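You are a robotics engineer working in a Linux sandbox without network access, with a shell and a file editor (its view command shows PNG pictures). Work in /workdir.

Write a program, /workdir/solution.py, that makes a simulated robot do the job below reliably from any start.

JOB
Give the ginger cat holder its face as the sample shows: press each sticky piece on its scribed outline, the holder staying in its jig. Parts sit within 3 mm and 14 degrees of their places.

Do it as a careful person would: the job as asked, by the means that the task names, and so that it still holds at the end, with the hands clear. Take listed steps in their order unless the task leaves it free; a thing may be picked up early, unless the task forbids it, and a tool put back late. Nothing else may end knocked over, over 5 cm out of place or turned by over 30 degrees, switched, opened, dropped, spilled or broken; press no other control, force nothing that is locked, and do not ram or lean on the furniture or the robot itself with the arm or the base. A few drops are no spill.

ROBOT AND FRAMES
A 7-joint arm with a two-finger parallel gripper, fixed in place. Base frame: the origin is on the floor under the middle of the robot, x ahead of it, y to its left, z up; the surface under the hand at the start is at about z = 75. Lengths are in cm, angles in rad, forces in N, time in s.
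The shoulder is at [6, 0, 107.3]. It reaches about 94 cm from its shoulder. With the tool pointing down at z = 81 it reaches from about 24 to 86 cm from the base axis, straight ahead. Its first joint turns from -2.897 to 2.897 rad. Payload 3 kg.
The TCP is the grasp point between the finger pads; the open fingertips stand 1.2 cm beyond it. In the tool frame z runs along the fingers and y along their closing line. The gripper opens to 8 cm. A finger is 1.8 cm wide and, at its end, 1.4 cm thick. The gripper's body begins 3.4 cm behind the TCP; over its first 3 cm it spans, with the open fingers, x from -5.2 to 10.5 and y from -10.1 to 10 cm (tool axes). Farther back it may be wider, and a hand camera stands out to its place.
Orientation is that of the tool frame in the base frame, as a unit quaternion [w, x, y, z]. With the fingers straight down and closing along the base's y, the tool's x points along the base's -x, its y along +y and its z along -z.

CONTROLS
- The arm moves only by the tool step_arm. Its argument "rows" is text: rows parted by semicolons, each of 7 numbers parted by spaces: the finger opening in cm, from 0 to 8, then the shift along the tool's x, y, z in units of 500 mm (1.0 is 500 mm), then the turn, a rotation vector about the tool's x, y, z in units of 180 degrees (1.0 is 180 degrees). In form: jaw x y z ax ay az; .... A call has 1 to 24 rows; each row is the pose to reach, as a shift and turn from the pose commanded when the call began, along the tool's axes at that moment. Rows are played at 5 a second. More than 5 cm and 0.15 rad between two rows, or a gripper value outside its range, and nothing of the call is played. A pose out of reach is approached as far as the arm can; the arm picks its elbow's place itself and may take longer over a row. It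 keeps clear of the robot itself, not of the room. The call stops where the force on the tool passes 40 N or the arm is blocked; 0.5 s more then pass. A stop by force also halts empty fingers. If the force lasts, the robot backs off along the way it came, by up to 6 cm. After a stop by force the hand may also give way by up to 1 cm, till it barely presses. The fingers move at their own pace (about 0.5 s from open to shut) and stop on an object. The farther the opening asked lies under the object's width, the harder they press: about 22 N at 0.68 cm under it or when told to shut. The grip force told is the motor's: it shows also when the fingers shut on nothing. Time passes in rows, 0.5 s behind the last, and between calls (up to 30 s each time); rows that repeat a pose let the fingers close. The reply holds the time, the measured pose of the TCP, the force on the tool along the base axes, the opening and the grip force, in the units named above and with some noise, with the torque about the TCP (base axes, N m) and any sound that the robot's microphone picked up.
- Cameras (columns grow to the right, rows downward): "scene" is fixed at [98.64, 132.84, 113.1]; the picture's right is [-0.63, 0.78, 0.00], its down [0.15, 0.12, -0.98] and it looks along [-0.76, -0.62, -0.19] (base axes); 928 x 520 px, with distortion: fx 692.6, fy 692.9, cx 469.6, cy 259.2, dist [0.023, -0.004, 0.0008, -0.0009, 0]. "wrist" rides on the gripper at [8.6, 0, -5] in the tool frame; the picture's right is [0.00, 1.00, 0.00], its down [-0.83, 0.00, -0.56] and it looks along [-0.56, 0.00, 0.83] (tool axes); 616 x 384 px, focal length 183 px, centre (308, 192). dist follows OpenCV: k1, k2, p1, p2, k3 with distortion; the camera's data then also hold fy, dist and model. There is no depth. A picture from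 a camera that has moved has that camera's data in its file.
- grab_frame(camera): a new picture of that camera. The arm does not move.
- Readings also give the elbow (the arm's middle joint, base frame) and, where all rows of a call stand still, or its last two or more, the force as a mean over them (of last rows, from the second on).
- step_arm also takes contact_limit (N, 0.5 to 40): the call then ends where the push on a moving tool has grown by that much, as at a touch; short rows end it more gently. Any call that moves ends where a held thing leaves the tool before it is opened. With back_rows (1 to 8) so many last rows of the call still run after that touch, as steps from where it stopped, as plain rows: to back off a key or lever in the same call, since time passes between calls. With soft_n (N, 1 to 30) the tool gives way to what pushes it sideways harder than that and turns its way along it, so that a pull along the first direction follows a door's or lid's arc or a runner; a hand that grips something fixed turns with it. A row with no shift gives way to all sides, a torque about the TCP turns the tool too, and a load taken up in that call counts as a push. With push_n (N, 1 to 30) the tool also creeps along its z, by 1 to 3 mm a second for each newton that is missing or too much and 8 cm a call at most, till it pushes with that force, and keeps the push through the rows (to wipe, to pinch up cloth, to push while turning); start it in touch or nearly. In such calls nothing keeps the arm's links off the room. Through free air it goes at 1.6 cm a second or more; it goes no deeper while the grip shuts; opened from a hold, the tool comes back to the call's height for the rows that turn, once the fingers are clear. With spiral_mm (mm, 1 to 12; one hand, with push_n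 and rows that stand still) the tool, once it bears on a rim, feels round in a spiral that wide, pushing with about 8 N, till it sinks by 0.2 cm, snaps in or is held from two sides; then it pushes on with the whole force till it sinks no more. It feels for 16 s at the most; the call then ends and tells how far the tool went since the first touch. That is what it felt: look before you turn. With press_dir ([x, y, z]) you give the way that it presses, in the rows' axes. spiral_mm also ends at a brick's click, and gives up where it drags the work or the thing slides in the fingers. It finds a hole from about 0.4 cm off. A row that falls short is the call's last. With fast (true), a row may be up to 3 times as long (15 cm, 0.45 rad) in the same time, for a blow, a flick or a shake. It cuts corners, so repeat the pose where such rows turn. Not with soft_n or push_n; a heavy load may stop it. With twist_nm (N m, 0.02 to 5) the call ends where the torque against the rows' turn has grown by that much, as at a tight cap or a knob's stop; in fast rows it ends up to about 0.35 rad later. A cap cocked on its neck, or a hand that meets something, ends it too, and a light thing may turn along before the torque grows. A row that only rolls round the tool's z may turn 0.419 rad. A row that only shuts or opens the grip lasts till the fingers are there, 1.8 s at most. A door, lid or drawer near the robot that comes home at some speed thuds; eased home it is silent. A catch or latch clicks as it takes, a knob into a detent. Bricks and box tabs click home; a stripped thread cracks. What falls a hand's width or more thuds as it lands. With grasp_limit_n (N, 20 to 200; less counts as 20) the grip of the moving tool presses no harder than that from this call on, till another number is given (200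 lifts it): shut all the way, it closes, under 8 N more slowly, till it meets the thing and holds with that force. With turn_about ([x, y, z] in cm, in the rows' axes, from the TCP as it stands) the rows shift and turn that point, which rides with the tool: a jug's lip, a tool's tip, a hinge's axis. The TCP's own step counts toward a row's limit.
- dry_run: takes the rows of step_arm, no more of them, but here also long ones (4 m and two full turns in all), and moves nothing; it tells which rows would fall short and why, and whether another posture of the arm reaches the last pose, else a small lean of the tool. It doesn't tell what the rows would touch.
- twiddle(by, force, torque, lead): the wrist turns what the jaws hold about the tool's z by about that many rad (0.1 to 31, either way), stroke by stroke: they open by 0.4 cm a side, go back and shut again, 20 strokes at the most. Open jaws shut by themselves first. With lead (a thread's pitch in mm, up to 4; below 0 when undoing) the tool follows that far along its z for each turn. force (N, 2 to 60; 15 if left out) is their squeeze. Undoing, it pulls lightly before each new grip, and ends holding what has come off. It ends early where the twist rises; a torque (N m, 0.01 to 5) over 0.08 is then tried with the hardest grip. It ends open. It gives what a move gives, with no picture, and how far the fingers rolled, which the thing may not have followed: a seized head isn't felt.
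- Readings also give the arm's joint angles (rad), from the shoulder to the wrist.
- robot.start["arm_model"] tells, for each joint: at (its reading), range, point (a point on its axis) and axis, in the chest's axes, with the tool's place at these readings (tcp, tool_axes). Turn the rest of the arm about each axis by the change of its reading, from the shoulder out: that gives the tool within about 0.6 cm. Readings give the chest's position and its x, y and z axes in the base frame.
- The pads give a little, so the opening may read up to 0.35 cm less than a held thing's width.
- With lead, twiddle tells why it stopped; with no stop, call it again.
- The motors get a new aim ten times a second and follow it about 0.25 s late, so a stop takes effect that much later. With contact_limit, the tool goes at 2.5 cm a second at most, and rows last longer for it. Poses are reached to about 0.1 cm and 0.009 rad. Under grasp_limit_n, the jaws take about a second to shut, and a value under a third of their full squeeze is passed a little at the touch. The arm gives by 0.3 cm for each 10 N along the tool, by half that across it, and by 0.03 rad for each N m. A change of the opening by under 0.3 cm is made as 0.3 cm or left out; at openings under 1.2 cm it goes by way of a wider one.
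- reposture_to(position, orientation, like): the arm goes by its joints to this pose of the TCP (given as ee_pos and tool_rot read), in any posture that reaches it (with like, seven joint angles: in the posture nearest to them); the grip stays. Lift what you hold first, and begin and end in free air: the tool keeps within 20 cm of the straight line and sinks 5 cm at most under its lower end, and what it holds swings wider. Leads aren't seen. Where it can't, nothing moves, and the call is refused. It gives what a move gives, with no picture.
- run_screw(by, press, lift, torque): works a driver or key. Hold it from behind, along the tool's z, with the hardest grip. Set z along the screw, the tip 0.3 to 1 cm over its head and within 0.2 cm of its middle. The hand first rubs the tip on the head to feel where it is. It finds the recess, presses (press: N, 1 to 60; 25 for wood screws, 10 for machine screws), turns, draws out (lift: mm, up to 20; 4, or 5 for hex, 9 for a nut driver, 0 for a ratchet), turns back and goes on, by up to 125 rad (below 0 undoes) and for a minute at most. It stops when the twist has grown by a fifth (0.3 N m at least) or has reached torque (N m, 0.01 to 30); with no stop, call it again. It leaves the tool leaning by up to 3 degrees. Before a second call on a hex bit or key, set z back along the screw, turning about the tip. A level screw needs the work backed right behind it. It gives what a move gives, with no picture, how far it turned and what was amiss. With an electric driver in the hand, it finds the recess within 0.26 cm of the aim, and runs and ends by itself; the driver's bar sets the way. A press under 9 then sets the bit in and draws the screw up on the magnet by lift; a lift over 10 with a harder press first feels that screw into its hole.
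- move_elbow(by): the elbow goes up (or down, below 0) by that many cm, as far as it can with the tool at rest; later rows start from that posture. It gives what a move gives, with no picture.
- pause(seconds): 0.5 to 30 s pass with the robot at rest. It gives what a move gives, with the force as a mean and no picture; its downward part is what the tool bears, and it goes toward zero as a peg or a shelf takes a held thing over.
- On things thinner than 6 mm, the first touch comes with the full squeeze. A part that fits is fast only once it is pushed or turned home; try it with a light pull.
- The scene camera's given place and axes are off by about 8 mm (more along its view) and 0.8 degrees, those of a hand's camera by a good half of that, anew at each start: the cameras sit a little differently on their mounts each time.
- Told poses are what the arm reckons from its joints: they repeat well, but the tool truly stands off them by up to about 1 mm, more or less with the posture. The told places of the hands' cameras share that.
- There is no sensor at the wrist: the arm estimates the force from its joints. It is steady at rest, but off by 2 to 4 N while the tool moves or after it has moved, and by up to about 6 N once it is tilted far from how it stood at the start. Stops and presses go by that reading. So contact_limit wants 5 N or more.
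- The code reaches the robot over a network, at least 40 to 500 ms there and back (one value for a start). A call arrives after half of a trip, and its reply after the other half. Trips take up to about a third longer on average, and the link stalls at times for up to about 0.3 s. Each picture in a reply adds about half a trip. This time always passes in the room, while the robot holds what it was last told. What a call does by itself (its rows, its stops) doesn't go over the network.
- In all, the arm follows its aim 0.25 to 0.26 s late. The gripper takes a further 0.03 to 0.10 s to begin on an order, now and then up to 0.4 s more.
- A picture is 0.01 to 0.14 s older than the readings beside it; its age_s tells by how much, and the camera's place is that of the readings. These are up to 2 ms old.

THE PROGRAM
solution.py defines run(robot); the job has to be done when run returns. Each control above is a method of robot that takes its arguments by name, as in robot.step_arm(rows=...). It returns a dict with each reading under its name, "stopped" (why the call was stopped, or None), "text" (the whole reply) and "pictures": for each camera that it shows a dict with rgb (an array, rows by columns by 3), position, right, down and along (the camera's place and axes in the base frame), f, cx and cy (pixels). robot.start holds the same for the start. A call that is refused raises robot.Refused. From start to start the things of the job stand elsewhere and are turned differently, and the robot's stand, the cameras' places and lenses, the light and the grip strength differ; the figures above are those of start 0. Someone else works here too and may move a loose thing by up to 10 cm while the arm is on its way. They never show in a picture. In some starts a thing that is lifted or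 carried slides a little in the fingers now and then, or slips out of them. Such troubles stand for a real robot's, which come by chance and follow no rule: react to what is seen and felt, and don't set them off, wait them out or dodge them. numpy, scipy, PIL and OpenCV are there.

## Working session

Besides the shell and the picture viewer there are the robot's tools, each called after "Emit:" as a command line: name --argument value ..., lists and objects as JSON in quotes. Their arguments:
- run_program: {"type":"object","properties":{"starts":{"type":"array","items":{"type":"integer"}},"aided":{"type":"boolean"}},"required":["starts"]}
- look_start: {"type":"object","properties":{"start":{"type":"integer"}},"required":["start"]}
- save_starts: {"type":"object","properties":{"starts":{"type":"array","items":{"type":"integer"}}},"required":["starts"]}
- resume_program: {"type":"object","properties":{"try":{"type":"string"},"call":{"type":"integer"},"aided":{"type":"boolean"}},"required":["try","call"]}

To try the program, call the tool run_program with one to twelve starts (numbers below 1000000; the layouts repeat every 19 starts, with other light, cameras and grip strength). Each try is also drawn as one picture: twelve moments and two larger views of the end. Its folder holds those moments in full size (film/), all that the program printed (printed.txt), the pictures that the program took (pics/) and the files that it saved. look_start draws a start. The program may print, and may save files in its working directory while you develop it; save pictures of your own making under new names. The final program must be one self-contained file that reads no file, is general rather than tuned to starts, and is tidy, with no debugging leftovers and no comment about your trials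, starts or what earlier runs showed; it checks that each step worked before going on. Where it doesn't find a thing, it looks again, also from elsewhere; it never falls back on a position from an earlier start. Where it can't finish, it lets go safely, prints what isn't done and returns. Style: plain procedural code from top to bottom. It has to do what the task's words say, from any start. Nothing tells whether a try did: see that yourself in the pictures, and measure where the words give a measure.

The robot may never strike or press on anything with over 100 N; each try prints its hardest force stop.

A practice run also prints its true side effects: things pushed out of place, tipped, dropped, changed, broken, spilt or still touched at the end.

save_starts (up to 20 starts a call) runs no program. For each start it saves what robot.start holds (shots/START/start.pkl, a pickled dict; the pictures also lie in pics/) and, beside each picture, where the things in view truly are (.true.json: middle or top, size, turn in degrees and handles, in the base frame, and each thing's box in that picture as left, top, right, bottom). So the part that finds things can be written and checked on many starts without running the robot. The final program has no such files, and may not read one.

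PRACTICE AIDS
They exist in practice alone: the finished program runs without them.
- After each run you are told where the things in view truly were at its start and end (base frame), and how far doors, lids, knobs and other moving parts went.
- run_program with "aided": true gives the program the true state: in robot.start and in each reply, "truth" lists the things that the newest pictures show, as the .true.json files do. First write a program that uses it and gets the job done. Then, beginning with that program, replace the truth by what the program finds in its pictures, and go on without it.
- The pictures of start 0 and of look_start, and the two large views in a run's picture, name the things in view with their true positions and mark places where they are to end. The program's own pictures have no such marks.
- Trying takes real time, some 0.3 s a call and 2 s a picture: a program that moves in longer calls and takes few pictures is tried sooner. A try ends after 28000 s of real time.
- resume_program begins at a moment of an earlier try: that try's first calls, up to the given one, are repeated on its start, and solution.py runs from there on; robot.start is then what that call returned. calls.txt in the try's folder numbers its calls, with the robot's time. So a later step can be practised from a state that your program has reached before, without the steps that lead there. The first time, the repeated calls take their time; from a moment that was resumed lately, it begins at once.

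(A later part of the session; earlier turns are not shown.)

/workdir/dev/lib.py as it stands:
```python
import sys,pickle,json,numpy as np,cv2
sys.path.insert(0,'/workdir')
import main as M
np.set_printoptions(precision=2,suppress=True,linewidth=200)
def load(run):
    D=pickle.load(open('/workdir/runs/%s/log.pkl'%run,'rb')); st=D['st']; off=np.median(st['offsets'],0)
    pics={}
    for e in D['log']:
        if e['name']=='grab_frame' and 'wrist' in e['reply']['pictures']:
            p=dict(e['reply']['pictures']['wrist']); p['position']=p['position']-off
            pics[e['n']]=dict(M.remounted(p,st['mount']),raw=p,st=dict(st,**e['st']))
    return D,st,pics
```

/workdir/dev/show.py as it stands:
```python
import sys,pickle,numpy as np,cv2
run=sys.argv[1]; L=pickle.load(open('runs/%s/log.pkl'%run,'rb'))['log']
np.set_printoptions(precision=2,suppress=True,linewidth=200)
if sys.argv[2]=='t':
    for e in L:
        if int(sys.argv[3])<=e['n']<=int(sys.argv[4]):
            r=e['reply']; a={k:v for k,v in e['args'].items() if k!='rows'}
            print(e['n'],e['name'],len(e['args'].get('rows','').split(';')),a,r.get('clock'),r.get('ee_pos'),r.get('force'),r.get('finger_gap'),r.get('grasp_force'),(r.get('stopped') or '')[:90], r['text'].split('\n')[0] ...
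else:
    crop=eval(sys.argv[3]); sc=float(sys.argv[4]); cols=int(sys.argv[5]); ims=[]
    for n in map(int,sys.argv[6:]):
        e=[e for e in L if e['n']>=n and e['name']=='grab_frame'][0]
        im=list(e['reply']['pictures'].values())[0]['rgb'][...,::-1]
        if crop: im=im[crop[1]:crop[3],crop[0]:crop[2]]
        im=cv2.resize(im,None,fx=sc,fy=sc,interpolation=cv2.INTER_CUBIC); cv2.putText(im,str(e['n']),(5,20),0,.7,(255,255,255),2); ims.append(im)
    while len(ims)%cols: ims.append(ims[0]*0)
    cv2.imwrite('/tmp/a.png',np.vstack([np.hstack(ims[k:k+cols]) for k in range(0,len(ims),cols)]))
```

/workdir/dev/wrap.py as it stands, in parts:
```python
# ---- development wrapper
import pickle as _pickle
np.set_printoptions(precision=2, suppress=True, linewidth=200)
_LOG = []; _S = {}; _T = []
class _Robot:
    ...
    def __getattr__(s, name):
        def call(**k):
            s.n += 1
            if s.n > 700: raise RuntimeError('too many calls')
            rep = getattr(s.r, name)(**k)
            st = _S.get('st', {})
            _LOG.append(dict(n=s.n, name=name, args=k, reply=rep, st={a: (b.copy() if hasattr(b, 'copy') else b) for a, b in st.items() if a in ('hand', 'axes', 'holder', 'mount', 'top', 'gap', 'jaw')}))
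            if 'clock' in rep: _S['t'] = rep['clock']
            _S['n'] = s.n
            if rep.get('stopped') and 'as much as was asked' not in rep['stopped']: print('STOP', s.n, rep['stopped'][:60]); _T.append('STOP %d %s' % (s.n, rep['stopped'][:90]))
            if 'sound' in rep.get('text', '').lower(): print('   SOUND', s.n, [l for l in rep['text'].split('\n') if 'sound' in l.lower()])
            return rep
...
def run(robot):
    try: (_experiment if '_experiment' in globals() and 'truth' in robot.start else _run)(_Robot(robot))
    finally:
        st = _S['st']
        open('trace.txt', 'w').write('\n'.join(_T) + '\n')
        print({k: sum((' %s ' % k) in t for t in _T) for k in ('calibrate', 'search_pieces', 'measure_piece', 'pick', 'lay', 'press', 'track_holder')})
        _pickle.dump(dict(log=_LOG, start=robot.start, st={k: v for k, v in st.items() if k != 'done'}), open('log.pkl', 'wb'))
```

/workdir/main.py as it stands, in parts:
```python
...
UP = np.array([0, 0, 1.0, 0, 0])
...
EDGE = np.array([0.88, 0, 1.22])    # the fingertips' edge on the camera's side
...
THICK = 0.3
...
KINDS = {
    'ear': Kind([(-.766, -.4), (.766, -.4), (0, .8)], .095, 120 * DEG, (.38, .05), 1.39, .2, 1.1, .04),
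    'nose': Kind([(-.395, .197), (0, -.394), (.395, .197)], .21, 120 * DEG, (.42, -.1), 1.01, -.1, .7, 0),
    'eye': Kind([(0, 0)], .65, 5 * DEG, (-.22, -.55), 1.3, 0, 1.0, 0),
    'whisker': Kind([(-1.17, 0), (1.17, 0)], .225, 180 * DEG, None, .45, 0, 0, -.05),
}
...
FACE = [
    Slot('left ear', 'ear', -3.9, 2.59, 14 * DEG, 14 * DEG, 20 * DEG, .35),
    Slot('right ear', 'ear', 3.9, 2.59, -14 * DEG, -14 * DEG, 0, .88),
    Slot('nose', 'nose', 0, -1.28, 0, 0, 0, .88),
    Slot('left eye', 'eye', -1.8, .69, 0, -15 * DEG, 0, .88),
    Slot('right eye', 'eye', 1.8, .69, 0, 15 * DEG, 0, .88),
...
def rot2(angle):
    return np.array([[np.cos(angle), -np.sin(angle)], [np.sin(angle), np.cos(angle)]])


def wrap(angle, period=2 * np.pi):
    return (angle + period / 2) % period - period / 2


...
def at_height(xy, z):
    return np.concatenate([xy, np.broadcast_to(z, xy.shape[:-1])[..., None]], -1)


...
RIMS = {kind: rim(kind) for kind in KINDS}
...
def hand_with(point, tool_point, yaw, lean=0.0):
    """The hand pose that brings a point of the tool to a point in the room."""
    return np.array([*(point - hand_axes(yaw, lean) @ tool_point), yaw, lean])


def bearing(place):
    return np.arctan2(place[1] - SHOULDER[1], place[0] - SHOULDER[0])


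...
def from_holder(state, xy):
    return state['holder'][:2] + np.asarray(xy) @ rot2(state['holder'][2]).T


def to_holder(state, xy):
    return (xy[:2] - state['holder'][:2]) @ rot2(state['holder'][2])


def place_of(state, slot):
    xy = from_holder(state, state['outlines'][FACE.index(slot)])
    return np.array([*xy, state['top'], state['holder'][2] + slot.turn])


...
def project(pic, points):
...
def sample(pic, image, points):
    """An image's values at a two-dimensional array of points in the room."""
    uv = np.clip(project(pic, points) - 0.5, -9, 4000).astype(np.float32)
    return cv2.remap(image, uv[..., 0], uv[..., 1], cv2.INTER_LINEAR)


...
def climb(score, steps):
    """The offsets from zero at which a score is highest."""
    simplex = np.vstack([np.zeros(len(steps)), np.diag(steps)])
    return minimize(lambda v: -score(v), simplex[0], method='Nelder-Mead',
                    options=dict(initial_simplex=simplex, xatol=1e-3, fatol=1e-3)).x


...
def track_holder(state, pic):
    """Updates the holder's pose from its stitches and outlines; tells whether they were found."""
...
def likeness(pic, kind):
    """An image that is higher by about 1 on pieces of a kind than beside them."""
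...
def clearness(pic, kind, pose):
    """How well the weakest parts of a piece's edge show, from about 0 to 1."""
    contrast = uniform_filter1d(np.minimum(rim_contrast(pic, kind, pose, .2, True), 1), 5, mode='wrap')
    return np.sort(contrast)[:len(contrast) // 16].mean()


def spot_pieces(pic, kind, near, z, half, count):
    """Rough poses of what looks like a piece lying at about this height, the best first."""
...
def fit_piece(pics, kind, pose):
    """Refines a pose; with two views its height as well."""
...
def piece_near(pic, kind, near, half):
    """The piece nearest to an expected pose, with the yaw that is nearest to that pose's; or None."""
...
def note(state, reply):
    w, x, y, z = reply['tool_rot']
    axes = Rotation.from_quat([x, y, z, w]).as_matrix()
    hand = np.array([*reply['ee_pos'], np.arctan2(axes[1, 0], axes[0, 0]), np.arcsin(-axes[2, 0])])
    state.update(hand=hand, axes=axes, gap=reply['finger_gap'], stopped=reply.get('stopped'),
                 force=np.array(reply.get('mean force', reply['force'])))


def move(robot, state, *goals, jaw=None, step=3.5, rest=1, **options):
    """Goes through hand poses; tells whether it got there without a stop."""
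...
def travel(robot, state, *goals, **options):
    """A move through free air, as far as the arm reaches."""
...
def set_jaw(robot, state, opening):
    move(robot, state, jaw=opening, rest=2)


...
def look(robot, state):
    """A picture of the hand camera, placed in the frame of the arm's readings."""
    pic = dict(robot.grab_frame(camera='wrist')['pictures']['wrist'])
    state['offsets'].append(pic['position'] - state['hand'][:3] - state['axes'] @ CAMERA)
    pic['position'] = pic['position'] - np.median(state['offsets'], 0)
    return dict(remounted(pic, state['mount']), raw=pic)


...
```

View /tmp/a.png

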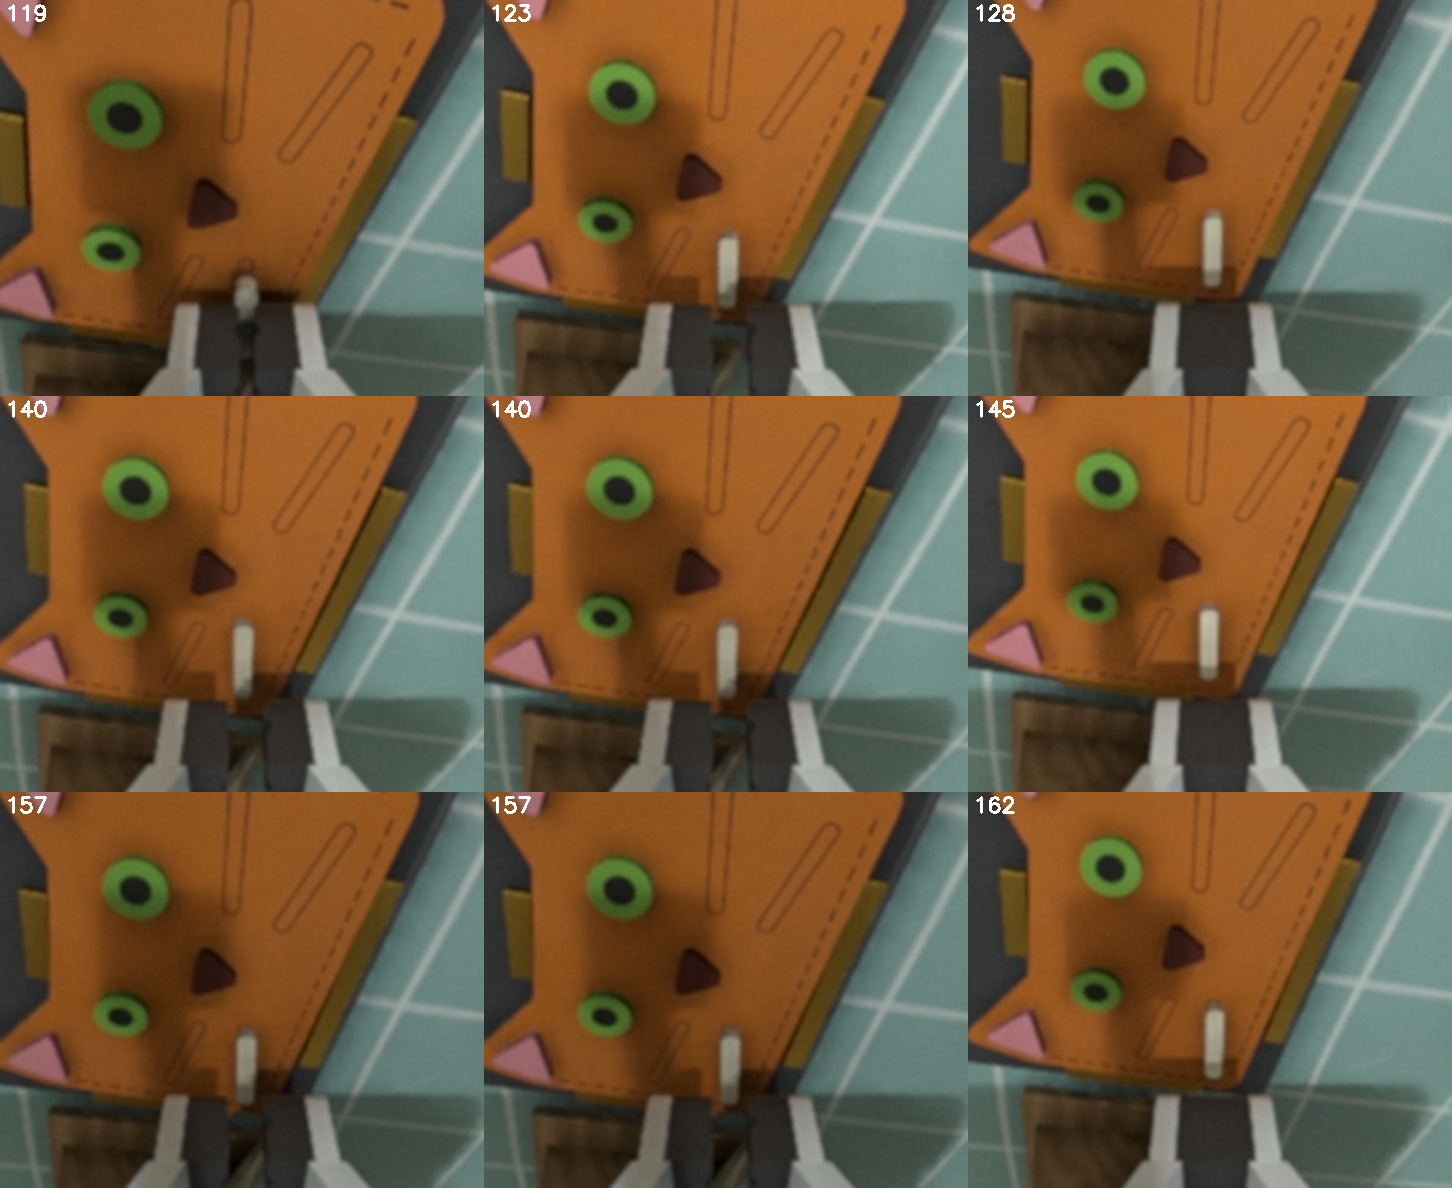

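```bash
cd /workdir; python - <<'E'
w=open('dev/wrap.py').read()
w=w.replace("import pickle as _pickle\n","import pickle as _pickle, time as _time\n_T0 = _time.time(); _CAP = 900\n")
w=w.replace("            rep = getattr(s.r, name)(**k)\n","            if _time.time() - _T0 > _CAP: raise RuntimeError('real time cap')\n            t0 = _time.time(); rep = getattr(s.r, name)(**k); wall = _time.time() - t0\n            if wall > 12: _T.append('SLOW %d %.0f s' % (s.n, wall))\n")
w=w.replace("dict(n=s.n, name=name,","dict(n=s.n, wall=wall, name=name,")
w=w.replace("print({k: sum(","print('wall %.0f' % (_time.time() - _T0), {k: sum(")
open('dev/wrap.py','w').write(w)
E
cat > dev/mkstate.py <<'E'
import sys,pickle,base64,zlib,numpy as np
run,n=sys.argv[1],int(sys.argv[2])
D=pickle.load(open('/workdir/runs/%s/log.pkl'%run,'rb')); st=dict(D['st'])
st.update([e for e in D['log'] if e['n']==n+1][0]['st']); st['pattern']=st['pattern'].astype(np.float32); st['loose']={k:[] for k in st['loose']}; st['missed']=[]
print('import base64,zlib\n_ST = _pickle.loads(zlib.decompress(base64.b64decode(%r)))'%base64.b64encode(zlib.compress(pickle.dumps(st))))
E
cat > dev/exp8.py <<'E'
def _experiment(robot):
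    state = dict(_ST, done=FACE[:5]); note(state, robot.step_arm(rows='0.8 0 0 0 0 0 0'))
    slot = FACE[5]
    def seen():
        pic = look(robot, state); track_holder(state, pic)
        p = piece_near(pic, slot.kind, place_of(state, slot), .9)
        return p, state['holder'].copy()
    yaw = state['holder'][2] + slot.yaw
    view = hand_with(at_height(place_of(state, slot)[:2] + rot2(yaw) @ [-2.5, 0], state['top'] + 4), EDGE, yaw)
    view = hand_with(at_height(place_of(state, slot)[:2], state['top'] + 3), EDGE * [0, 0, 1], yaw)
    travel(robot, state, view); piece, H = seen()
    for jaw, side, F in ((0, 0, 16), (.25, .82, 16), (0, 0, 9), (.25, .82, 9)) * 3:
        t0 = _time.time()
        touch = hand_with(at_height(piece[:2] - rot2(yaw) @ [0, side], state['top'] + THICK), EDGE * [0, 0, 1], yaw)
        set_jaw(robot, state, 1.2)
        travel(robot, state, touch + .5 * UP, jaw=jaw, step=1, rest=2); idle = state['force']; g = state['gap']
        move(robot, state, touch + .1 * UP, step=.2, rest=0); h0 = state['hand']
        push = .057 * F * (UP + .3 * np.append(rot2(bearing(touch))[:, 0], [0, 0, 0]))
        move(robot, state, touch, touch - push, step=.15, rest=5); f = state['force'] - idle; h1 = state['hand']; w = _LOG[-1]['wall']
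        move(robot, state, state['hand'] + push, state['hand'] + push + 1 * UP, step=.5); travel(robot, state, view)
        p, H2 = seen()
        print('jaw', jaw, g, 'F', f, 'hand', (h1 - h0)[:2], 'holder', (H2 - H) * [1, 1, 57], 'piece', (p - piece)[[0, 1, 3]] * [1, 1, 57], 'wall %.0f %.0f' % (w, _time.time() - t0))
        piece, H = p, H2
E
sed -i "s/ and 'truth' in robot.start else/ else/" dev/wrap.py
(cat main.py dev/wrap.py; python dev/mkstate.py 015_start3 123; cat dev/exp8.py) > solution.py; sed -n 120,125p runs/015_start3/calls.txt
```

```text
120 183.1 s step_arm
121 184.2 s step_arm
122 185.7 s step_arm
123 185.9 s grab_frame
124 187.7 s step_arm
125 189.0 s step_arm
```

Emit:
resume_program --try "015_start3" --call 123

```text
start 3: the program crashed; ended at 229 s after 31 calls; force stops 0; side effects: none; picture: runs/016_start3/film.png
truly, at the start (base frame, cm): nose patch middle [17.8, 64.7, 76.6], turned 0.0 degrees; eye patch middle [14.2, 64.8, 76.6], turned 0.0 degrees; eye patch middle [21.4, 64.8, 76.6], turned 0.0 degrees; ear patch middle [16.0, 60.2, 76.6], turned 0.0 degrees; ear patch middle [20.8, 60.2, 76.6], turned 0.0 degrees; cream whisker middle [14.2, 54.6, 76.6], turned 90.0 degrees; cream whisker middle [17.8, 54.6, 76.6], turned 90.0 degrees; cream whisker middle [21.4, 54.6, 76.6], turned 90.0 degrees; cream whisker middle [25.0, 54.6, 76.6], turned 90.0 degrees; sample middle [-11.2, 55.2, 79.9], turned 0.0 degrees; brown whisker middle [-20.4, 59.4, 75.6], turned 164.0 degrees; brown whisker middle [-25.4, 58.8, 75.6], turned 28.0 degrees; brown nose middle [-23.0, 60.1, 75.5], turned -174.0 degrees; brown cat holder middle [-23.0, 59.4, 75.3], turned -174.0 degrees; brown whisker middle [-20.6, 61.3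, 75.6], turned 28.0 degrees; rivet press ram middle [-35.0, 69.0, 89.5], slid to -0.0 (shut 0.0, open 2.6)
truly, at the end (base frame, cm): nose patch middle [2.3, 54.4, 76.4], turned 0.0 degrees; eye patch middle [4.1, 56.5, 76.4], turned 0.0 degrees; eye patch middle [0.5, 56.5, 76.4], turned 0.0 degrees; ear patch middle [-1.7, 58.7, 76.4], turned 14.0 degrees; ear patch middle [6.2, 58.6, 76.4], turned -14.0 degrees; cream whisker middle [-0.6, 53.0, 76.4], turned -166.0 degrees; cream whisker middle [17.8, 54.5, 76.6], turned 90.0 degrees; cream whisker middle [21.4, 54.5, 76.6], turned 90.0 degrees; cream whisker middle [25.0, 54.5, 76.6], turned 90.0 degrees; ginger cat holder middle [2.2, 55.8, 76.0], turned 0.0 degrees; steel jig plate middle [2.2, 56.0, 75.5], turned 0.0 degrees; sample middle [-11.2, 55.2, 79.9], turned 0.0 degrees; leather patch middle [5.4, 68.7, 75.6], turned -165.0 degrees; leather patch middle [5.2, 68.8, 75.3], turned -166.0 degrees; leather patch middle [5.6, 68.7, 75.4], turned -164.0 degrees; leather patch middle [5.2, 68.7, 75.1], turned -165.0 degrees
truly, parts that move: rivet press ram slides from 0 (shut) to 26 (open) mm: -0 at the start, -0 to -0 on the way, -0 at the end
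jaw 0 0.0 F [-0.07  0.06 18.67] hand [-0.11 -0.07] holder [0.01 0.01 0.05] piece [-0.22 -0.01  3.11] wall 6 16
jaw 0.25 0.2 F [ 0.27  1.04 15.17] hand [-0.1  -0.12] holder [ 0.01 -0.03  0.03] piece [ 0.2  -0.   -2.66] wall 5 15
jaw 0 0.0 F [ 0.82 -0.97 10.39] hand [ 0.11 -0.01] holder [-0.07  0.   -0.09] piece [-0.25 -0.02  2.34] wall 4 14
wall 258 {'calibrate': 0, 'search_pieces': 0, 'measure_piece': 0, 'pick': 0, 'lay': 0, 'press': 0, 'track_holder': 0}
Traceback (most recent call last):
  File "solution.py", line 776, in run
    try: (_experiment if '_experiment' in globals() else _run)(_Robot(robot))
         ~~~~~~~~~~~~~~~~~~~~~~~~~~~~~~~~~~~~~~~~~~~~~~~~~~~~~^^^^^^^^^^^^^^^
  File "solution.py", line 805, in _experiment
    print('jaw', jaw, g, 'F', f, 'hand', (h1 - h0)[:2], 'holder', (H2 - H) * [1, 1, 57], 'piece', (p - piece)[[0, 1, 3]] * [1, 1, 57], 'wall %.0f %.0f' % (w, _time.time() - t0))
                                                                                                   ~~^~~~~~~
TypeError: unsupported operand type(s) for -: 'NoneType' and 'float'
```

```bash
ls /workdir/runs | tail -2
```

```text
015_start8
016_start3
```

```bash
cd /workdir; cat > dev/t10.py <<'E'
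from lib import *
D,st,P=load(sys.argv[1]); slot=M.FACE[int(sys.argv[2])]; ims=[]
for n in (map(int,sys.argv[3:]) if len(sys.argv)>3 else sorted(P)):
    p=P[n]; s=dict(p['st']); M.track_holder(s,p); pl=M.place_of(s,slot)
    r=M.spot_pieces(p,slot.kind,pl,pl[2],.9,3); f=M.piece_near(p,slot.kind,pl,.9)
    rough=r[0].copy(); rough[3]=pl[3]+M.wrap(rough[3]-pl[3],M.KINDS[slot.kind].period); f0=M.fit_piece([p],slot.kind,rough); f1=M.fit_piece([p],slot.kind,pl)
    sh=lambda q: None if q is None else np.r_[(q-pl)[:2]@M.rot2(pl[3]),(q-pl)[3]*57,M.clearness(p,slot.kind,q)]
    print(n,'cam',(p['position']-pl[:3]),'rough',sh(rough),'fit',sh(f0),'from place',sh(f1))
    uv=M.project(p,pl[:3]); x0,y0=np.int32(uv)-30; S=7
    im=cv2.resize(p['rgb'][y0:y0+60,x0:x0+60,::-1],None,fx=S,fy=S,interpolation=cv2.INTER_CUBIC)
    lk=M.likeness(p,slot.kind)[y0:y0+60,x0:x0+60]; lk=cv2.cvtColor(cv2.resize(np.uint8(np.clip((lk-lk.max())*40+250,0,255)),None,fx=S,fy=S,interpolation=cv2.INTER_CUBIC),cv2.COLOR_GRAY2BGR)
    for q,c in ((f0,(255,0,0)),(pl,(0,255,0))):
        for z in (0,.3):
            pts=M.project(p,M.at_height(M.RIMS[slot.kind][0]@M.rot2(q[3]).T+q[:2],q[2]+z))
            cv2.polylines(lk,[np.int32((pts-[x0,y0])*S*16)],True,c,1,cv2.LINE_AA,4)
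    ims.append(np.vstack([im,lk]))
cv2.imwrite('/tmp/a.png',np.hstack(ims[:4]))
E
cd dev; python t10.py 016_start3 5
```

```text
3 cam [8.66 2.31 9.16] rough [-0.32 -0.02 -6.39  0.26] fit [-0.19  0.12  1.8   0.75] from place [ 0.01  0.1  -0.64  1.  ]
10 cam [8.52 2.43 9.2 ] rough [-0.12 -0.07  1.04  1.  ] fit [-0.01  0.11 -0.29  1.  ] from place [ 0.03  0.1  -0.35  1.  ]
17 cam [8.67 2.42 9.12] rough [-0.22 -0.05  1.    1.  ] fit [-0.03  0.12 -0.26  1.  ] from place [-0.02  0.12 -0.66  1.  ]
24 cam [8.62 2.4  9.16] rough [-0.12 -0.07  1.11  1.  ] fit [-0.01  0.12 -0.82  1.  ] from place [-0.21  0.14  2.18  0.53]
31 cam [8.62 2.34 9.18] rough [-0.12 -0.07  1.14  1.  ] fit [ 0.1   0.15 -3.89  0.22] from place [ 0.06  0.15 -4.13  0.2 ]
```

View /tmp/a.png

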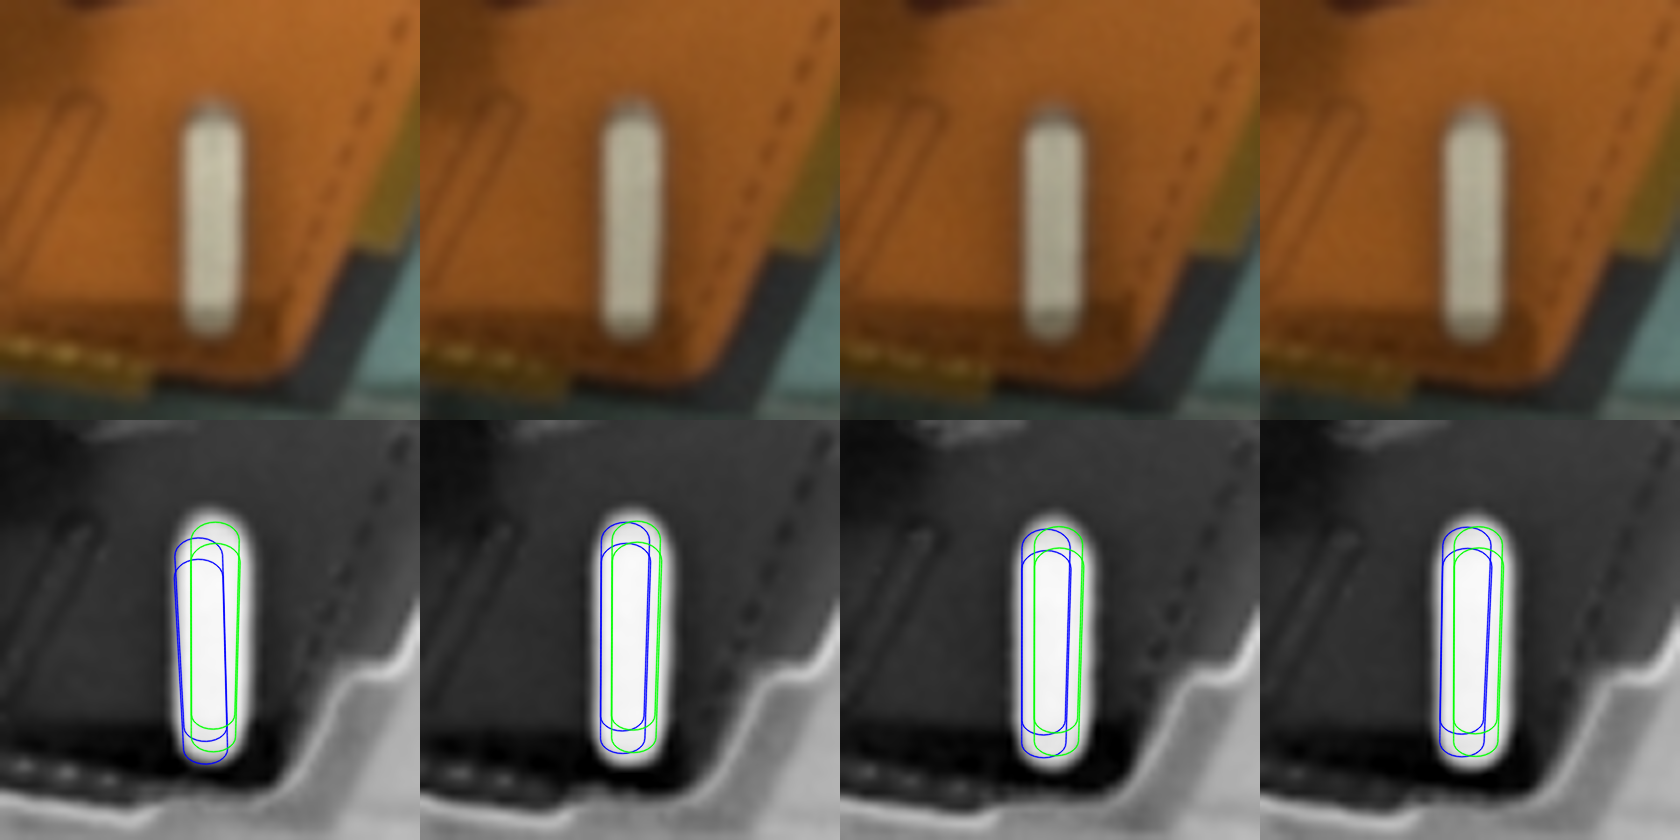

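```bash
cd /workdir; cat > dev/mkset.py <<'E'
from lib import *
# every picture in which a mounted piece lies still, with the tracked holder
runs={'014_start0':None,'014_start5':None,'015_start1':None,'015_start2':None,'015_start6':None,'015_start3':128,'015_start7':126,'015_start8':80}
out=[]
for run,last in runs.items():
    D,st,P=load(run)
    lines=open('/workdir/runs/%s/%s'%(run,'trace.txt' if run[:3]=='015' else 'printed.txt')).read().split('\n')
    pressed={}; cur=None
    for l in lines:
        w=l.split()
        if len(w)>3 and w[2]=='measure_piece': cur=[i for i,s in enumerate(M.FACE) if l.split('measure_piece ')[1].startswith(s.name)][0]
        if len(w)>3 and w[2]=='piece_on_slot' and (not last or int(w[0])<=last): laid=int(w[0]) 
        if len(w)>3 and w[2]=='press' and (not last or int(w[0])<=last): pressed.setdefault(cur,laid)
    for n,p in P.items():
        if last and n>last or not pressed or n<min(pressed.values()): continue
        s=dict(p['st'])
        if abs(M.to_holder(s,s['hand'])[0])>7 or not M.track_holder(s,p): continue
        for i,n0 in pressed.items():
            if n>=n0:
                pl=M.place_of(s,M.FACE[i]); uv=M.project(p,pl[:3])
                if 20<uv[0]<596 and 15<uv[1]<243: out.append((run,n,i,{k:v for k,v in p.items() if k not in('raw','st')},pl,s['holder'][2],n==n0 or n==n0+5))
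pickle.dump(out,open('/tmp/set.pkl','wb')); print(len(out))
E
cd dev; python mkset.py; cat > t11.py <<'E'
from lib import *
import time
from scipy.optimize import least_squares
S=pickle.load(open('/tmp/set.pkl','rb'))
def silhouette(pic,kind,pose,far=None):
    points, normals = (a @ M.rot2(pose[3]).T for a in M.RIMS[kind]); points=points+pose[:2]
    if far is None: far=np.sum((pic['position'][:2] - points) * normals, 1) < 0
    z=pose[2]+M.THICK*far
    uv=M.project(pic,M.at_height(points,z)); t=M.project(pic,M.at_height(points+.01*normals@M.rot2(np.pi/2),z))-uv
    n=t@M.rot2(np.pi/2); n/=np.linalg.norm(n,axis=1,keepdims=True)
    return uv,n,far
def pix(img,uv):
    uv=np.clip(uv-.5,-9,4000).astype(np.float32); return cv2.remap(img,uv[...,0],uv[...,1],cv2.INTER_LINEAR)
def fitA(pics,kind,pose): return M.fit_piece(pics,kind,pose)
def fitB(pics,kind,pose,reach=3.0):
    free = np.eye(4)[[True, True, len(pics) > 1, kind != 'eye']]
    steps=np.linspace(-reach,reach+1,15)
    for _ in range(4):
        E=[]
        for pic in pics:
            uv,n,far=silhouette(pic,kind,pose)
            prof=pix(M.likeness(pic,kind),uv[:,None]+n[:,None]*steps[:,None])
            fall=np.maximum(-np.diff(prof,axis=1),0)**2; w=fall.sum(1)+1e-6
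            off=fall@((steps[1:]+steps[:-1])/2)/w
            E.append((pic,uv+n*off[:,None],n,far,np.minimum(np.sqrt(w/np.median(w)),1)))
        def res(v):
            return np.concatenate([w*(np.sum((silhouette(pic,kind,pose+v[1:]@free,far)[0]-e)*n,1)+v[0]) for pic,e,n,far,w in E])
        v=least_squares(res,np.zeros(len(free)+1),loss='soft_l1',f_scale=.4).x; pose=pose+v[1:]@free
    return pose
def fitC(pics,kind,pose):
    free = np.eye(4)[[True, True, len(pics) > 1, kind != 'eye']]
    for w in (2,1):
        def sc(v):
            t=0
            for pic in pics:
                uv,n,_=silhouette(pic,kind,pose+v[1:]@free); a,b=pix(M.likeness(pic,kind),np.array([uv+n*(10*v[0]-w),uv+n*(10*v[0]+w)])); c=a-b
                t+=np.mean(c/np.sqrt(abs(c)+.3))
            return t
        pose=pose+M.climb(sc,[.05*w]*(len(free)+1))[1:]@free
    return pose
rng=np.random.default_rng(0)
if __name__=='__main__':
  for name in sys.argv[1:]:
    f=globals()['fit'+name]; R={}; t=time.time()
    for run,n,i,p,pl,hy,own in S:
        kind=M.FACE[i].kind; r=M.spot_pieces(p,kind,pl,pl[2],.9,1)
        if not r: continue
        r=r[0]; r[3]=pl[3]+M.wrap(r[3]-pl[3],M.KINDS[kind].period); q=f([p],kind,r)
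        R.setdefault((run,i),[]).append((*((q-pl)[:2]@M.rot2(hy)),(q-pl)[3]*57,own,M.clearness(p,kind,q),n))
    print(name,'%.0f ms'%((time.time()-t)/len(S)*1e3))
    for kind in M.KINDS:
        d=np.vstack([np.array(v)-np.r_[np.median(v,0)[:3],0,0,0] for (run,i),v in R.items() if M.FACE[i].kind==kind and len(v)>3])
        g=d[d[:,4]>.33]; o=g[g[:,3]>0]
        print('  ',kind,len(d),len(g),'rms',g[:,:3].std(0),'p99',np.percentile(abs(g[:,:3]),99,axis=0),'own mean',o[:,:3].mean(0),'max',abs(o[:,:3]).max(0),'own unclear',(d[d[:,3]>0][:,4]<=.33).sum())
    pickle.dump(R,open('/tmp/R%s.pkl'%name,'wb'))
E
python t11.py A B C
```

```text
545
A 17 ms
   ear 193 187 rms [0.02 0.02 0.54] p99 [0.06 0.06 1.61] own mean [-0.   -0.02  0.26] max [0.05 0.06 2.92] own unclear 0
   nose 90 89 rms [0.02 0.01 1.36] p99 [0.07 0.05 4.87] own mean [-0.03  0.01 -0.37] max [0.05 0.05 5.13] own unclear 0
   eye 130 130 rms [0.02 0.01 0.39] p99 [0.06 0.04 1.57] own mean [-0.03 -0.01  0.07] max [0.08 0.04 0.56] own unclear 0
   whisker 107 103 rms [0.07 0.05 1.75] p99 [0.41 0.22 8.77] own mean [ 0.    0.02 -0.54] max [0.11 0.12 8.78] own unclear 0
B 23 ms
   ear 193 191 rms [0.02 0.02 0.42] p99 [0.09 0.08 1.73] own mean [-0.02 -0.02 -0.19] max [0.1  0.07 2.45] own unclear 0
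   nose 90 89 rms [0.02 0.01 1.28] p99 [0.06 0.04 3.58] own mean [-0.02  0.01 -0.22] max [0.05 0.04 4.7 ] own unclear 0
   eye 130 130 rms [0.02 0.01 0.39] p99 [0.06 0.04 1.57] own mean [-0.03 -0.01  0.07] max [0.07 0.04 0.56] own unclear 0
   whisker 107 106 rms [0.04 0.04 1.84] p99 [0.13 0.22 9.59] own mean [-0.01  0.01 -0.89] max [0.07 0.13 9.6 ] own unclear 0
C 20 ms
   ear 193 189 rms [0.02 0.02 0.51] p99 [0.09 0.07 1.74] own mean [-0.02 -0.01  0.17] max [0.1  0.06 2.89] own unclear 1
   nose 90 89 rms [0.02 0.01 1.06] p99 [0.05 0.03 2.99] own mean [-0.02  0.01 -0.46] max [0.04 0.03 3.93] own unclear 0
   eye 130 130 rms [0.02 0.01 0.39] p99 [0.06 0.04 1.57] own mean [-0.03 -0.01  0.07] max [0.07 0.04 0.56] own unclear 0
   whisker 107 104 rms [0.07 0.05 1.93] p99 [0.43 0.23 9.92] own mean [-0.01  0.01 -0.98] max [ 0.07  0.14 10.36] own unclear 0
```

```bash
cd /workdir/dev; python - <<'E'
from t11 import *
R=pickle.load(open('/tmp/RB.pkl','rb'))
for (run,i),v in R.items():
    if i>=5: print(run[4:],i,' '.join('%d(%.2f %.2f %.0f)'%(e[5],*e[:3]) for e in v if e[4]>.33))
D,st,P=load('016_start3'); slot=M.FACE[5]
for n,p in P.items():
    s=dict(p['st']); M.track_holder(s,p); pl=M.place_of(s,slot)
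    r=M.spot_pieces(p,slot.kind,pl,pl[2],.9,1)[0]; r[3]=pl[3]+M.wrap(r[3]-pl[3],np.pi); q=fitB([p],'whisker',r); print(n,(q-pl)*[1,1,1,57],M.clearness(p,'whisker',q))
E
```

```text
start0 5 133(0.03 -0.04 0) 138(0.04 -0.03 -0) 165(0.03 -0.02 -0) 170(0.06 -0.02 -0) 175(0.02 -0.01 -1) 177(-0.10 -0.08 0)
start0 6 151(0.01 -0.08 0) 156(0.01 -0.07 0) 165(-0.00 -0.09 -0) 170(0.00 -0.08 -0) 175(0.01 -0.09 -0) 177(-0.01 -0.11 -0)
start0 7 170(-0.13 -0.04 -0) 175(-0.15 -0.02 -0) 177(-0.13 -0.06 -0)
start5 5 159(0.02 0.02 1) 164(0.04 0.03 0) 189(0.01 0.02 0) 193(0.03 0.03 0) 198(0.02 0.04 0) 206(-0.01 0.02 0) 210(0.02 0.02 0) 215(0.02 0.02 0)
start5 6 176(0.02 0.02 -0) 181(0.01 -0.01 0) 189(-0.00 -0.06 -4) 193(0.01 -0.01 -1) 198(0.03 -0.00 0) 206(0.12 -0.02 0) 210(0.07 -0.10 -4) 215(0.06 -0.26 -5) 218(-0.10 -0.24 -5)
start5 7 193(0.05 0.09 0) 198(0.06 0.09 0) 206(0.02 0.13 0) 210(0.04 0.11 0) 215(0.05 0.12 0)
start5 8 210(0.10 0.05 -1) 215(0.13 0.06 -1) 218(0.01 0.05 -1)
start1 5 124(-0.00 0.00 -0) 129(0.01 0.01 -0) 159(-0.02 0.02 -0) 163(0.00 -0.04 3) 168(0.02 -0.03 3) 176(0.04 -0.04 3) 180(0.03 -0.04 3) 185(0.04 -0.04 3)
start1 6 141(0.01 0.06 -0) 146(-0.01 0.05 0) 151(-0.00 0.06 -0) 159(-0.00 0.06 -0) 163(0.01 0.06 0) 168(0.01 0.06 0) 176(0.09 0.05 -0) 180(0.09 0.06 1) 185(0.16 0.05 -0) 188(-0.01 0.03 1)
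start1 7 163(-0.02 0.08 -1) 168(0.02 0.07 -1) 176(0.00 0.09 -0) 180(0.00 0.09 -0) 185(0.02 0.09 -0)
start1 8 180(0.13 0.06 -0) 185(0.14 0.06 0) 188(-0.02 0.04 -0)
start2 5 133(0.04 0.10 1) 138(0.05 0.10 1) 164(0.01 0.11 0) 168(0.13 -0.03 9) 175(0.13 0.02 8) 179(0.14 -0.04 10) 184(0.16 -0.03 10) 192(0.11 -0.06 10) 196(0.11 -0.06 10) 201(0.12 -0.06 11) 204(0.10 -0.02 10)
start2 6 151(0.00 0.07 -0) 156(0.05 0.02 -0) 164(0.04 0.03 -0) 168(0.05 0.03 -0) 175(0.05 0.04 0) 179(0.04 0.03 -0) 184(0.04 0.03 -0) 192(0.09 0.01 -0) 196(0.11 0.01 0) 201(0.17 0.03 -1) 204(0.03 0.01 0)
start2 7 179(-0.04 -0.04 -1) 184(-0.08 -0.07 -1) 192(-0.10 -0.06 -1) 196(-0.09 -0.06 -1) 201(-0.08 -0.06 -1) 204(-0.10 -0.07 -1)
start2 8 196(0.06 0.04 1) 201(0.18 0.05 1) 204(0.00 0.03 0)
start6 5 124(0.02 -0.01 -0) 129(0.02 -0.00 0) 155(0.00 0.02 -0) 159(0.01 0.01 0) 164(-0.01 0.01 0) 172(-0.02 -0.05 0) 176(0.05 -0.01 0) 181(0.07 -0.01 0)
start6 6 142(-0.05 0.05 -0) 147(-0.03 0.04 -0) 155(-0.00 0.03 -0) 164(-0.00 0.03 0) 172(0.06 0.02 0) 176(0.04 0.04 1) 181(0.06 0.02 -0) 184(-0.08 -0.03 1)
start6 7 159(-0.13 0.09 1) 164(-0.14 0.08 1) 172(-0.06 0.07 1) 176(-0.07 0.11 1) 181(-0.05 0.10 1)
start6 8 176(0.09 -0.11 1) 181(0.19 -0.10 1) 184(0.03 -0.14 1)
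start3 5 123(-0.04 0.01 -0) 128(-0.05 0.05 -0)
3 [-0.02  0.01  0.   -0.25] 1.0
10 [-0.05  0.02  0.   -0.36] 1.0
17 [-0.04  0.02  0.    0.02] 1.0
24 [-0.04  0.02  0.    0.1 ] 1.0
31 [-0.03  0.02  0.   -0.1 ] 1.0
```

```bash
cd /workdir/dev; python - <<'E'
from t11 import *
for run,xy in (('015_start7',(13.93,5.53)),('015_start8',(13.63,5.88))):
    D,st,P=load(run); pics=[P[21],P[23]]; s=pics[0]['st']; true=np.r_[M.from_holder(s,xy),76.45,s['holder'][2]-.1]
    print([M.clearness(p,'ear',fitB([p],'ear',true)) for p in pics],[M.sample(p,p['rgb'],(true[:3]+[0,0,.3])[None,None]) for p in pics])
    for r in M.spot_pieces(pics[0],'ear',M.from_holder(s,(15,0)),st['top'],19,20):
        ray = np.append(r[:3] + [0, 0, .15] - pics[0]['position'], 0)
        along = [r + ray * rise / ray[2] for rise in np.arange(-1.6, .7, .1)]
        q0=max(along, key=lambda pose: M.clearness(pics[1], 'ear', pose))
        for f in (M.fit_piece,fitB):
            q=f(pics,'ear',q0); print(M.to_holder(s,r),q0[2],(r[3]-true[3])*57,M.to_holder(s,q),q[2],(q[3]-true[3])*57,[M.clearness(p,'ear',q) for p in pics])
E
cd ..; python dev/show.py 015_start7 t 126 129 | cut -c1-140; python dev/show.py 015_start7 p "(150,40,466,300)" 1.6 3 120 130 132 134 257 259
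```

```text
[np.float32(0.6241946), np.float32(0.6416941)] [array([[[206, 141, 155]]], dtype=uint8), array([[[189, 128, 142]]], dtype=uint8)]
[14.01  5.66] 76.26 117.5972859232571 [14.   5.3] 76.85989059508485 117.75336443838995 [np.float32(0.5006378), np.float32(0.23656327)]
[14.01  5.66] 76.26 117.5972859232571 [14.03  5.63] 76.28123394090589 116.59373831952185 [np.float32(0.5024822), np.float32(0.56548005)]
[18.89  4.88] 76.66000000000001 117.5972859232571 [18.8   4.78] 76.50380825398312 122.02768384179676 [np.float32(0.4195044), np.float32(0.36447012)]
[18.89  4.88] 76.66000000000001 117.5972859232571 [18.77  4.85] 76.44110254228721 118.10101606898053 [np.float32(0.38983127), np.float32(0.55551773)]
[16.56 10.32] 76.56 57.90702550505103 [16.57 10.36] 76.47513749489273 58.81805948062167 [np.float32(-0.01409652), np.float32(-0.03581044)]
[16.56 10.32] 76.56 57.90702550505103 [16.52 10.01] 76.4757407931686 57.78485711780816 [np.float32(0.0043957387), np.float32(0.012562885)]
[np.float32(0.70027655), np.float32(0.621376)] [array([[[151,  98, 107]]], dtype=uint8), array([[[159, 101, 112]]], dtype=uint8)]
[18.52  5.49] 76.35 5.539847771760961 [18.43  5.38] 76.53015669752195 3.747589357672495 [np.float32(0.5837547), np.float32(0.660204)]
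[18.52  5.49] 76.35 5.539847771760961 [18.47  5.53] 76.29328450949927 2.024032334948035 [np.float32(0.63484776), np.float32(0.71522856)]
[13.72  5.9 ] 76.35 117.45908605589732 [13.72  5.71] 76.47581004514994 123.85255369880976 [np.float32(0.31306368), np.float32(0.3666128)]
[13.72  5.9 ] 76.35 117.45908605589732 [13.67  5.95] 76.16506767182229 121.31886356839262 [np.float32(0.58371544), np.float32(0.40442327)]
[15.83 10.6 ] 76.55 72.69139074224279 [15.83 10.81] 76.37584674173054 61.16440667918683 [np.float32(-0.028125815), np.float32(0.011097912)]
[15.83 10.6 ] 76.55 72.69139074224279 [15.81 10.47] 76.38772481402111 61.00517053042955 [np.float32(0.03181595), np.float32(0.0010762654)]
126 step_arm 2 {} 184.2 [53.12, 40.87, 77.75] [1.7, -0.7, -0.6] 0.34 34.2  
127 step_arm 2 {} 185.2 [53.09, 40.92, 79.33] [0.3, 0.7, -0.5] 0.34 34.4  
128 step_arm 17 {} 187.7 [45.25, 45.72, 79.44] [0.6, -0.4, 0.1] 0.0 26.7 stopped in row 10: the held thing left the tool; the commanded pose
129 step_arm 11 {} 190.5 [46.99, 50.96, 86.17] [-0.5, -0.2, -0.1] 8.0 0.0  
```

View /tmp/a.png

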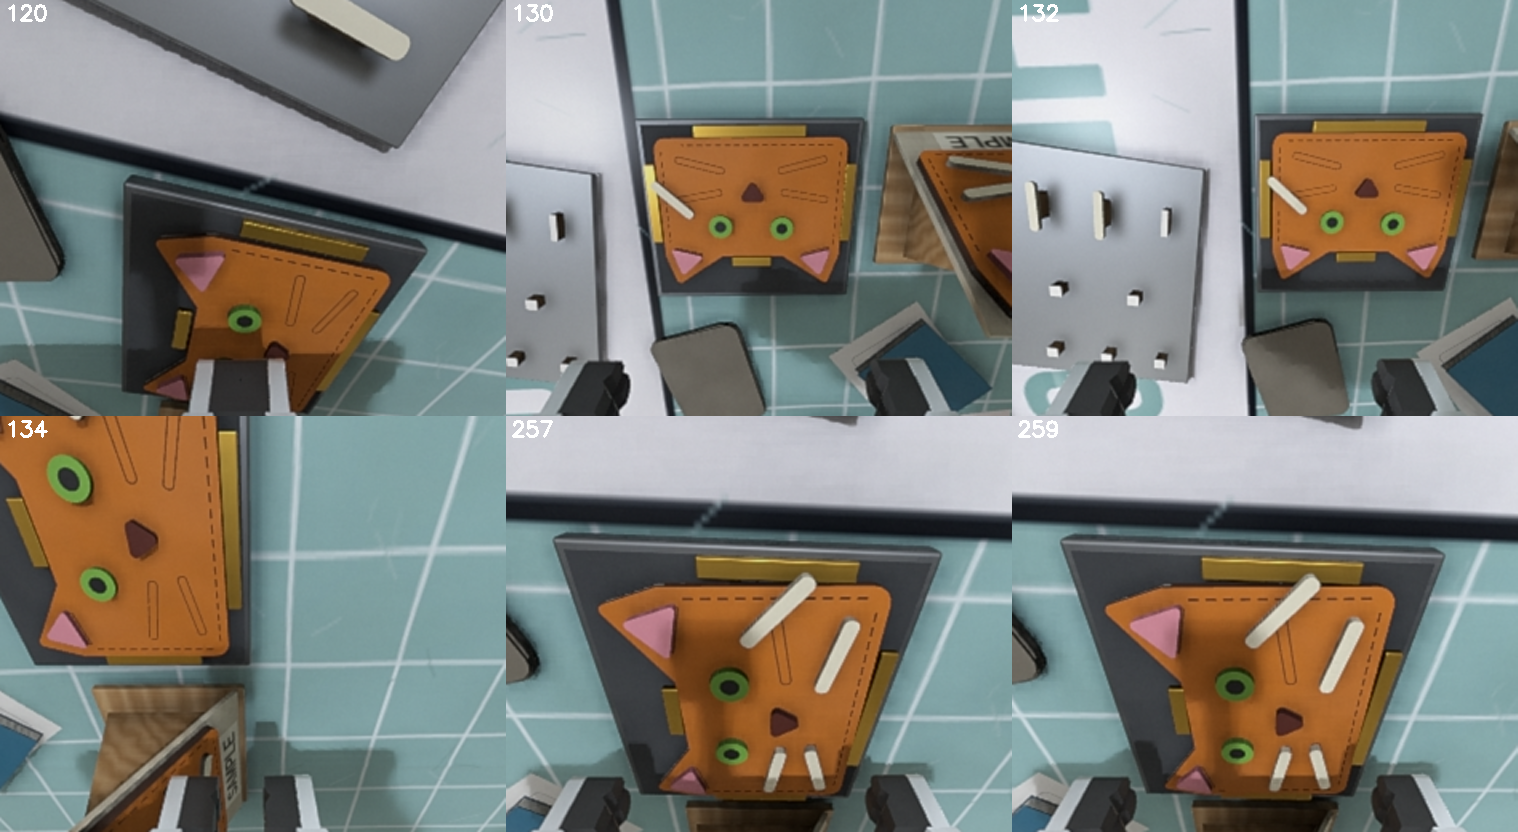

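```bash
cd /workdir; cp main.py dev/main_v1.py; python - <<'E'
import json,glob
for s in (0,1,3):
  for f in glob.glob('shots/%d/pics/*.true.json'%s):
    d=json.load(open(f)); T=d if isinstance(d,list) else d.get('things',d)
    for t in T:
        if t['name'] in('steel jig plate','patch rest','ginger cat holder','sample'): print(s,t)
E
```

```text
0 {'name': 'ginger cat holder', 'centre': [7.2, 60.9, 76.0], 'size': [10.4, 8.5, 0.4], 'yaw': 0.0, 'tilt': 0, 'foot_top_z': [75.8, 76.2], 'box': [463, 0, 549, 64]}
0 {'name': 'patch rest', 'centre': [24.3, 64.3, 75.7], 'size': [14.6, 15.8, 1.4], 'yaw': -5.0, 'tilt': 0, 'foot_top_z': [75.0, 76.4], 'box': [409, 97, 551, 189]}
0 {'name': 'steel jig plate', 'centre': [7.2, 61.0, 75.5], 'size': [12.4, 10.8, 1.1], 'yaw': 0.0, 'tilt': 0, 'foot_top_z': [75.0, 76.1], 'box': [447, 0, 571, 73]}
0 {'name': 'sample', 'centre': [-6.2, 60.2, 79.9], 'size': [11.0, 8.3, 9.9], 'yaw': 0.0, 'tilt': 0, 'foot_top_z': [75.0, 84.9]}
0 {'name': 'ginger cat holder', 'centre': [7.2, 60.9, 76.0], 'size': [10.4, 8.5, 0.4], 'yaw': 0.0, 'tilt': 0, 'foot_top_z': [75.8, 76.2], 'box': [441, 333, 514, 358]}
0 {'name': 'patch rest', 'centre': [24.3, 64.3, 75.7], 'size': [14.6, 15.8, 1.4], 'yaw': -5.0, 'tilt': 0, 'foot_top_z': [75.0, 76.4], 'box': [355, 357, 497, 413]}
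0 {'name': 'steel jig plate', 'centre': [7.2, 61.0, 75.5], 'size': [12.4, 10.8, 1.1], 'yaw': 0.0, 'tilt': 0, 'foot_top_z': [75.0, 76.1], 'box': [432, 333, 525, 367]}
0 {'name': 'sample', 'centre': [-6.2, 60.2, 79.9], 'size': [11.0, 8.3, 9.9], 'yaw': 0.0, 'tilt': 0, 'foot_top_z': [75.0, 84.9], 'box': [484, 277, 554, 343]}
1 {'name': 'patch rest', 'centre': [20.5, 68.7, 75.7], 'size': [14.6, 15.8, 1.4], 'yaw': 3.0, 'tilt': 0, 'foot_top_z': [75.0, 76.4], 'box': [424, 65, 577, 170]}
1 {'name': 'ginger cat holder', 'centre': [2.2, 65.9, 76.0], 'size': [10.4, 8.5, 0.4], 'yaw': 0.0, 'tilt': 0, 'foot_top_z': [75.8, 76.2], 'box': [495, 0, 575, 11]}
1 {'name': 'steel jig plate', 'centre': [2.2, 66.0, 75.5], 'size': [12.4, 10.8, 1.1], 'yaw': 0.0, 'tilt': 0, 'foot_top_z': [75.0, 76.1], 'box': [475, 0, 581, 24]}
1 {'name': 'patch rest', 'centre': [20.5, 68.7, 75.7], 'size': [14.6, 15.8, 1.4], 'yaw': 3.0, 'tilt': 0, 'foot_top_z': [75.0, 76.4], 'box': [311, 367, 500, 514]}
1 {'name': 'ginger cat holder', 'centre': [2.2, 65.9, 76.0], 'size': [10.4, 8.5, 0.4], 'yaw': 0.0, 'tilt': 0, 'foot_top_z': [75.8, 76.2], 'box': [441, 306, 536, 372]}
1 {'name': 'steel jig plate', 'centre': [2.2, 66.0, 75.5], 'size': [12.4, 10.8, 1.1], 'yaw': 0.0, 'tilt': 0, 'foot_top_z': [75.0, 76.1], 'box': [428, 302, 550, 387]}
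3 {'name': 'sample', 'centre': [-11.2, 55.2, 79.9], 'size': [11.0, 8.3, 9.9], 'yaw': 0.0, 'tilt': 0, 'foot_top_z': [75.0, 84.9], 'box': [324, 151, 387, 238]}
3 {'name': 'sample', 'centre': [-11.2, 55.2, 79.9], 'size': [11.0, 8.3, 9.9], 'yaw': 0.0, 'tilt': 0, 'foot_top_z': [75.0, 84.9], 'box': [418, 244, 504, 337]}
```

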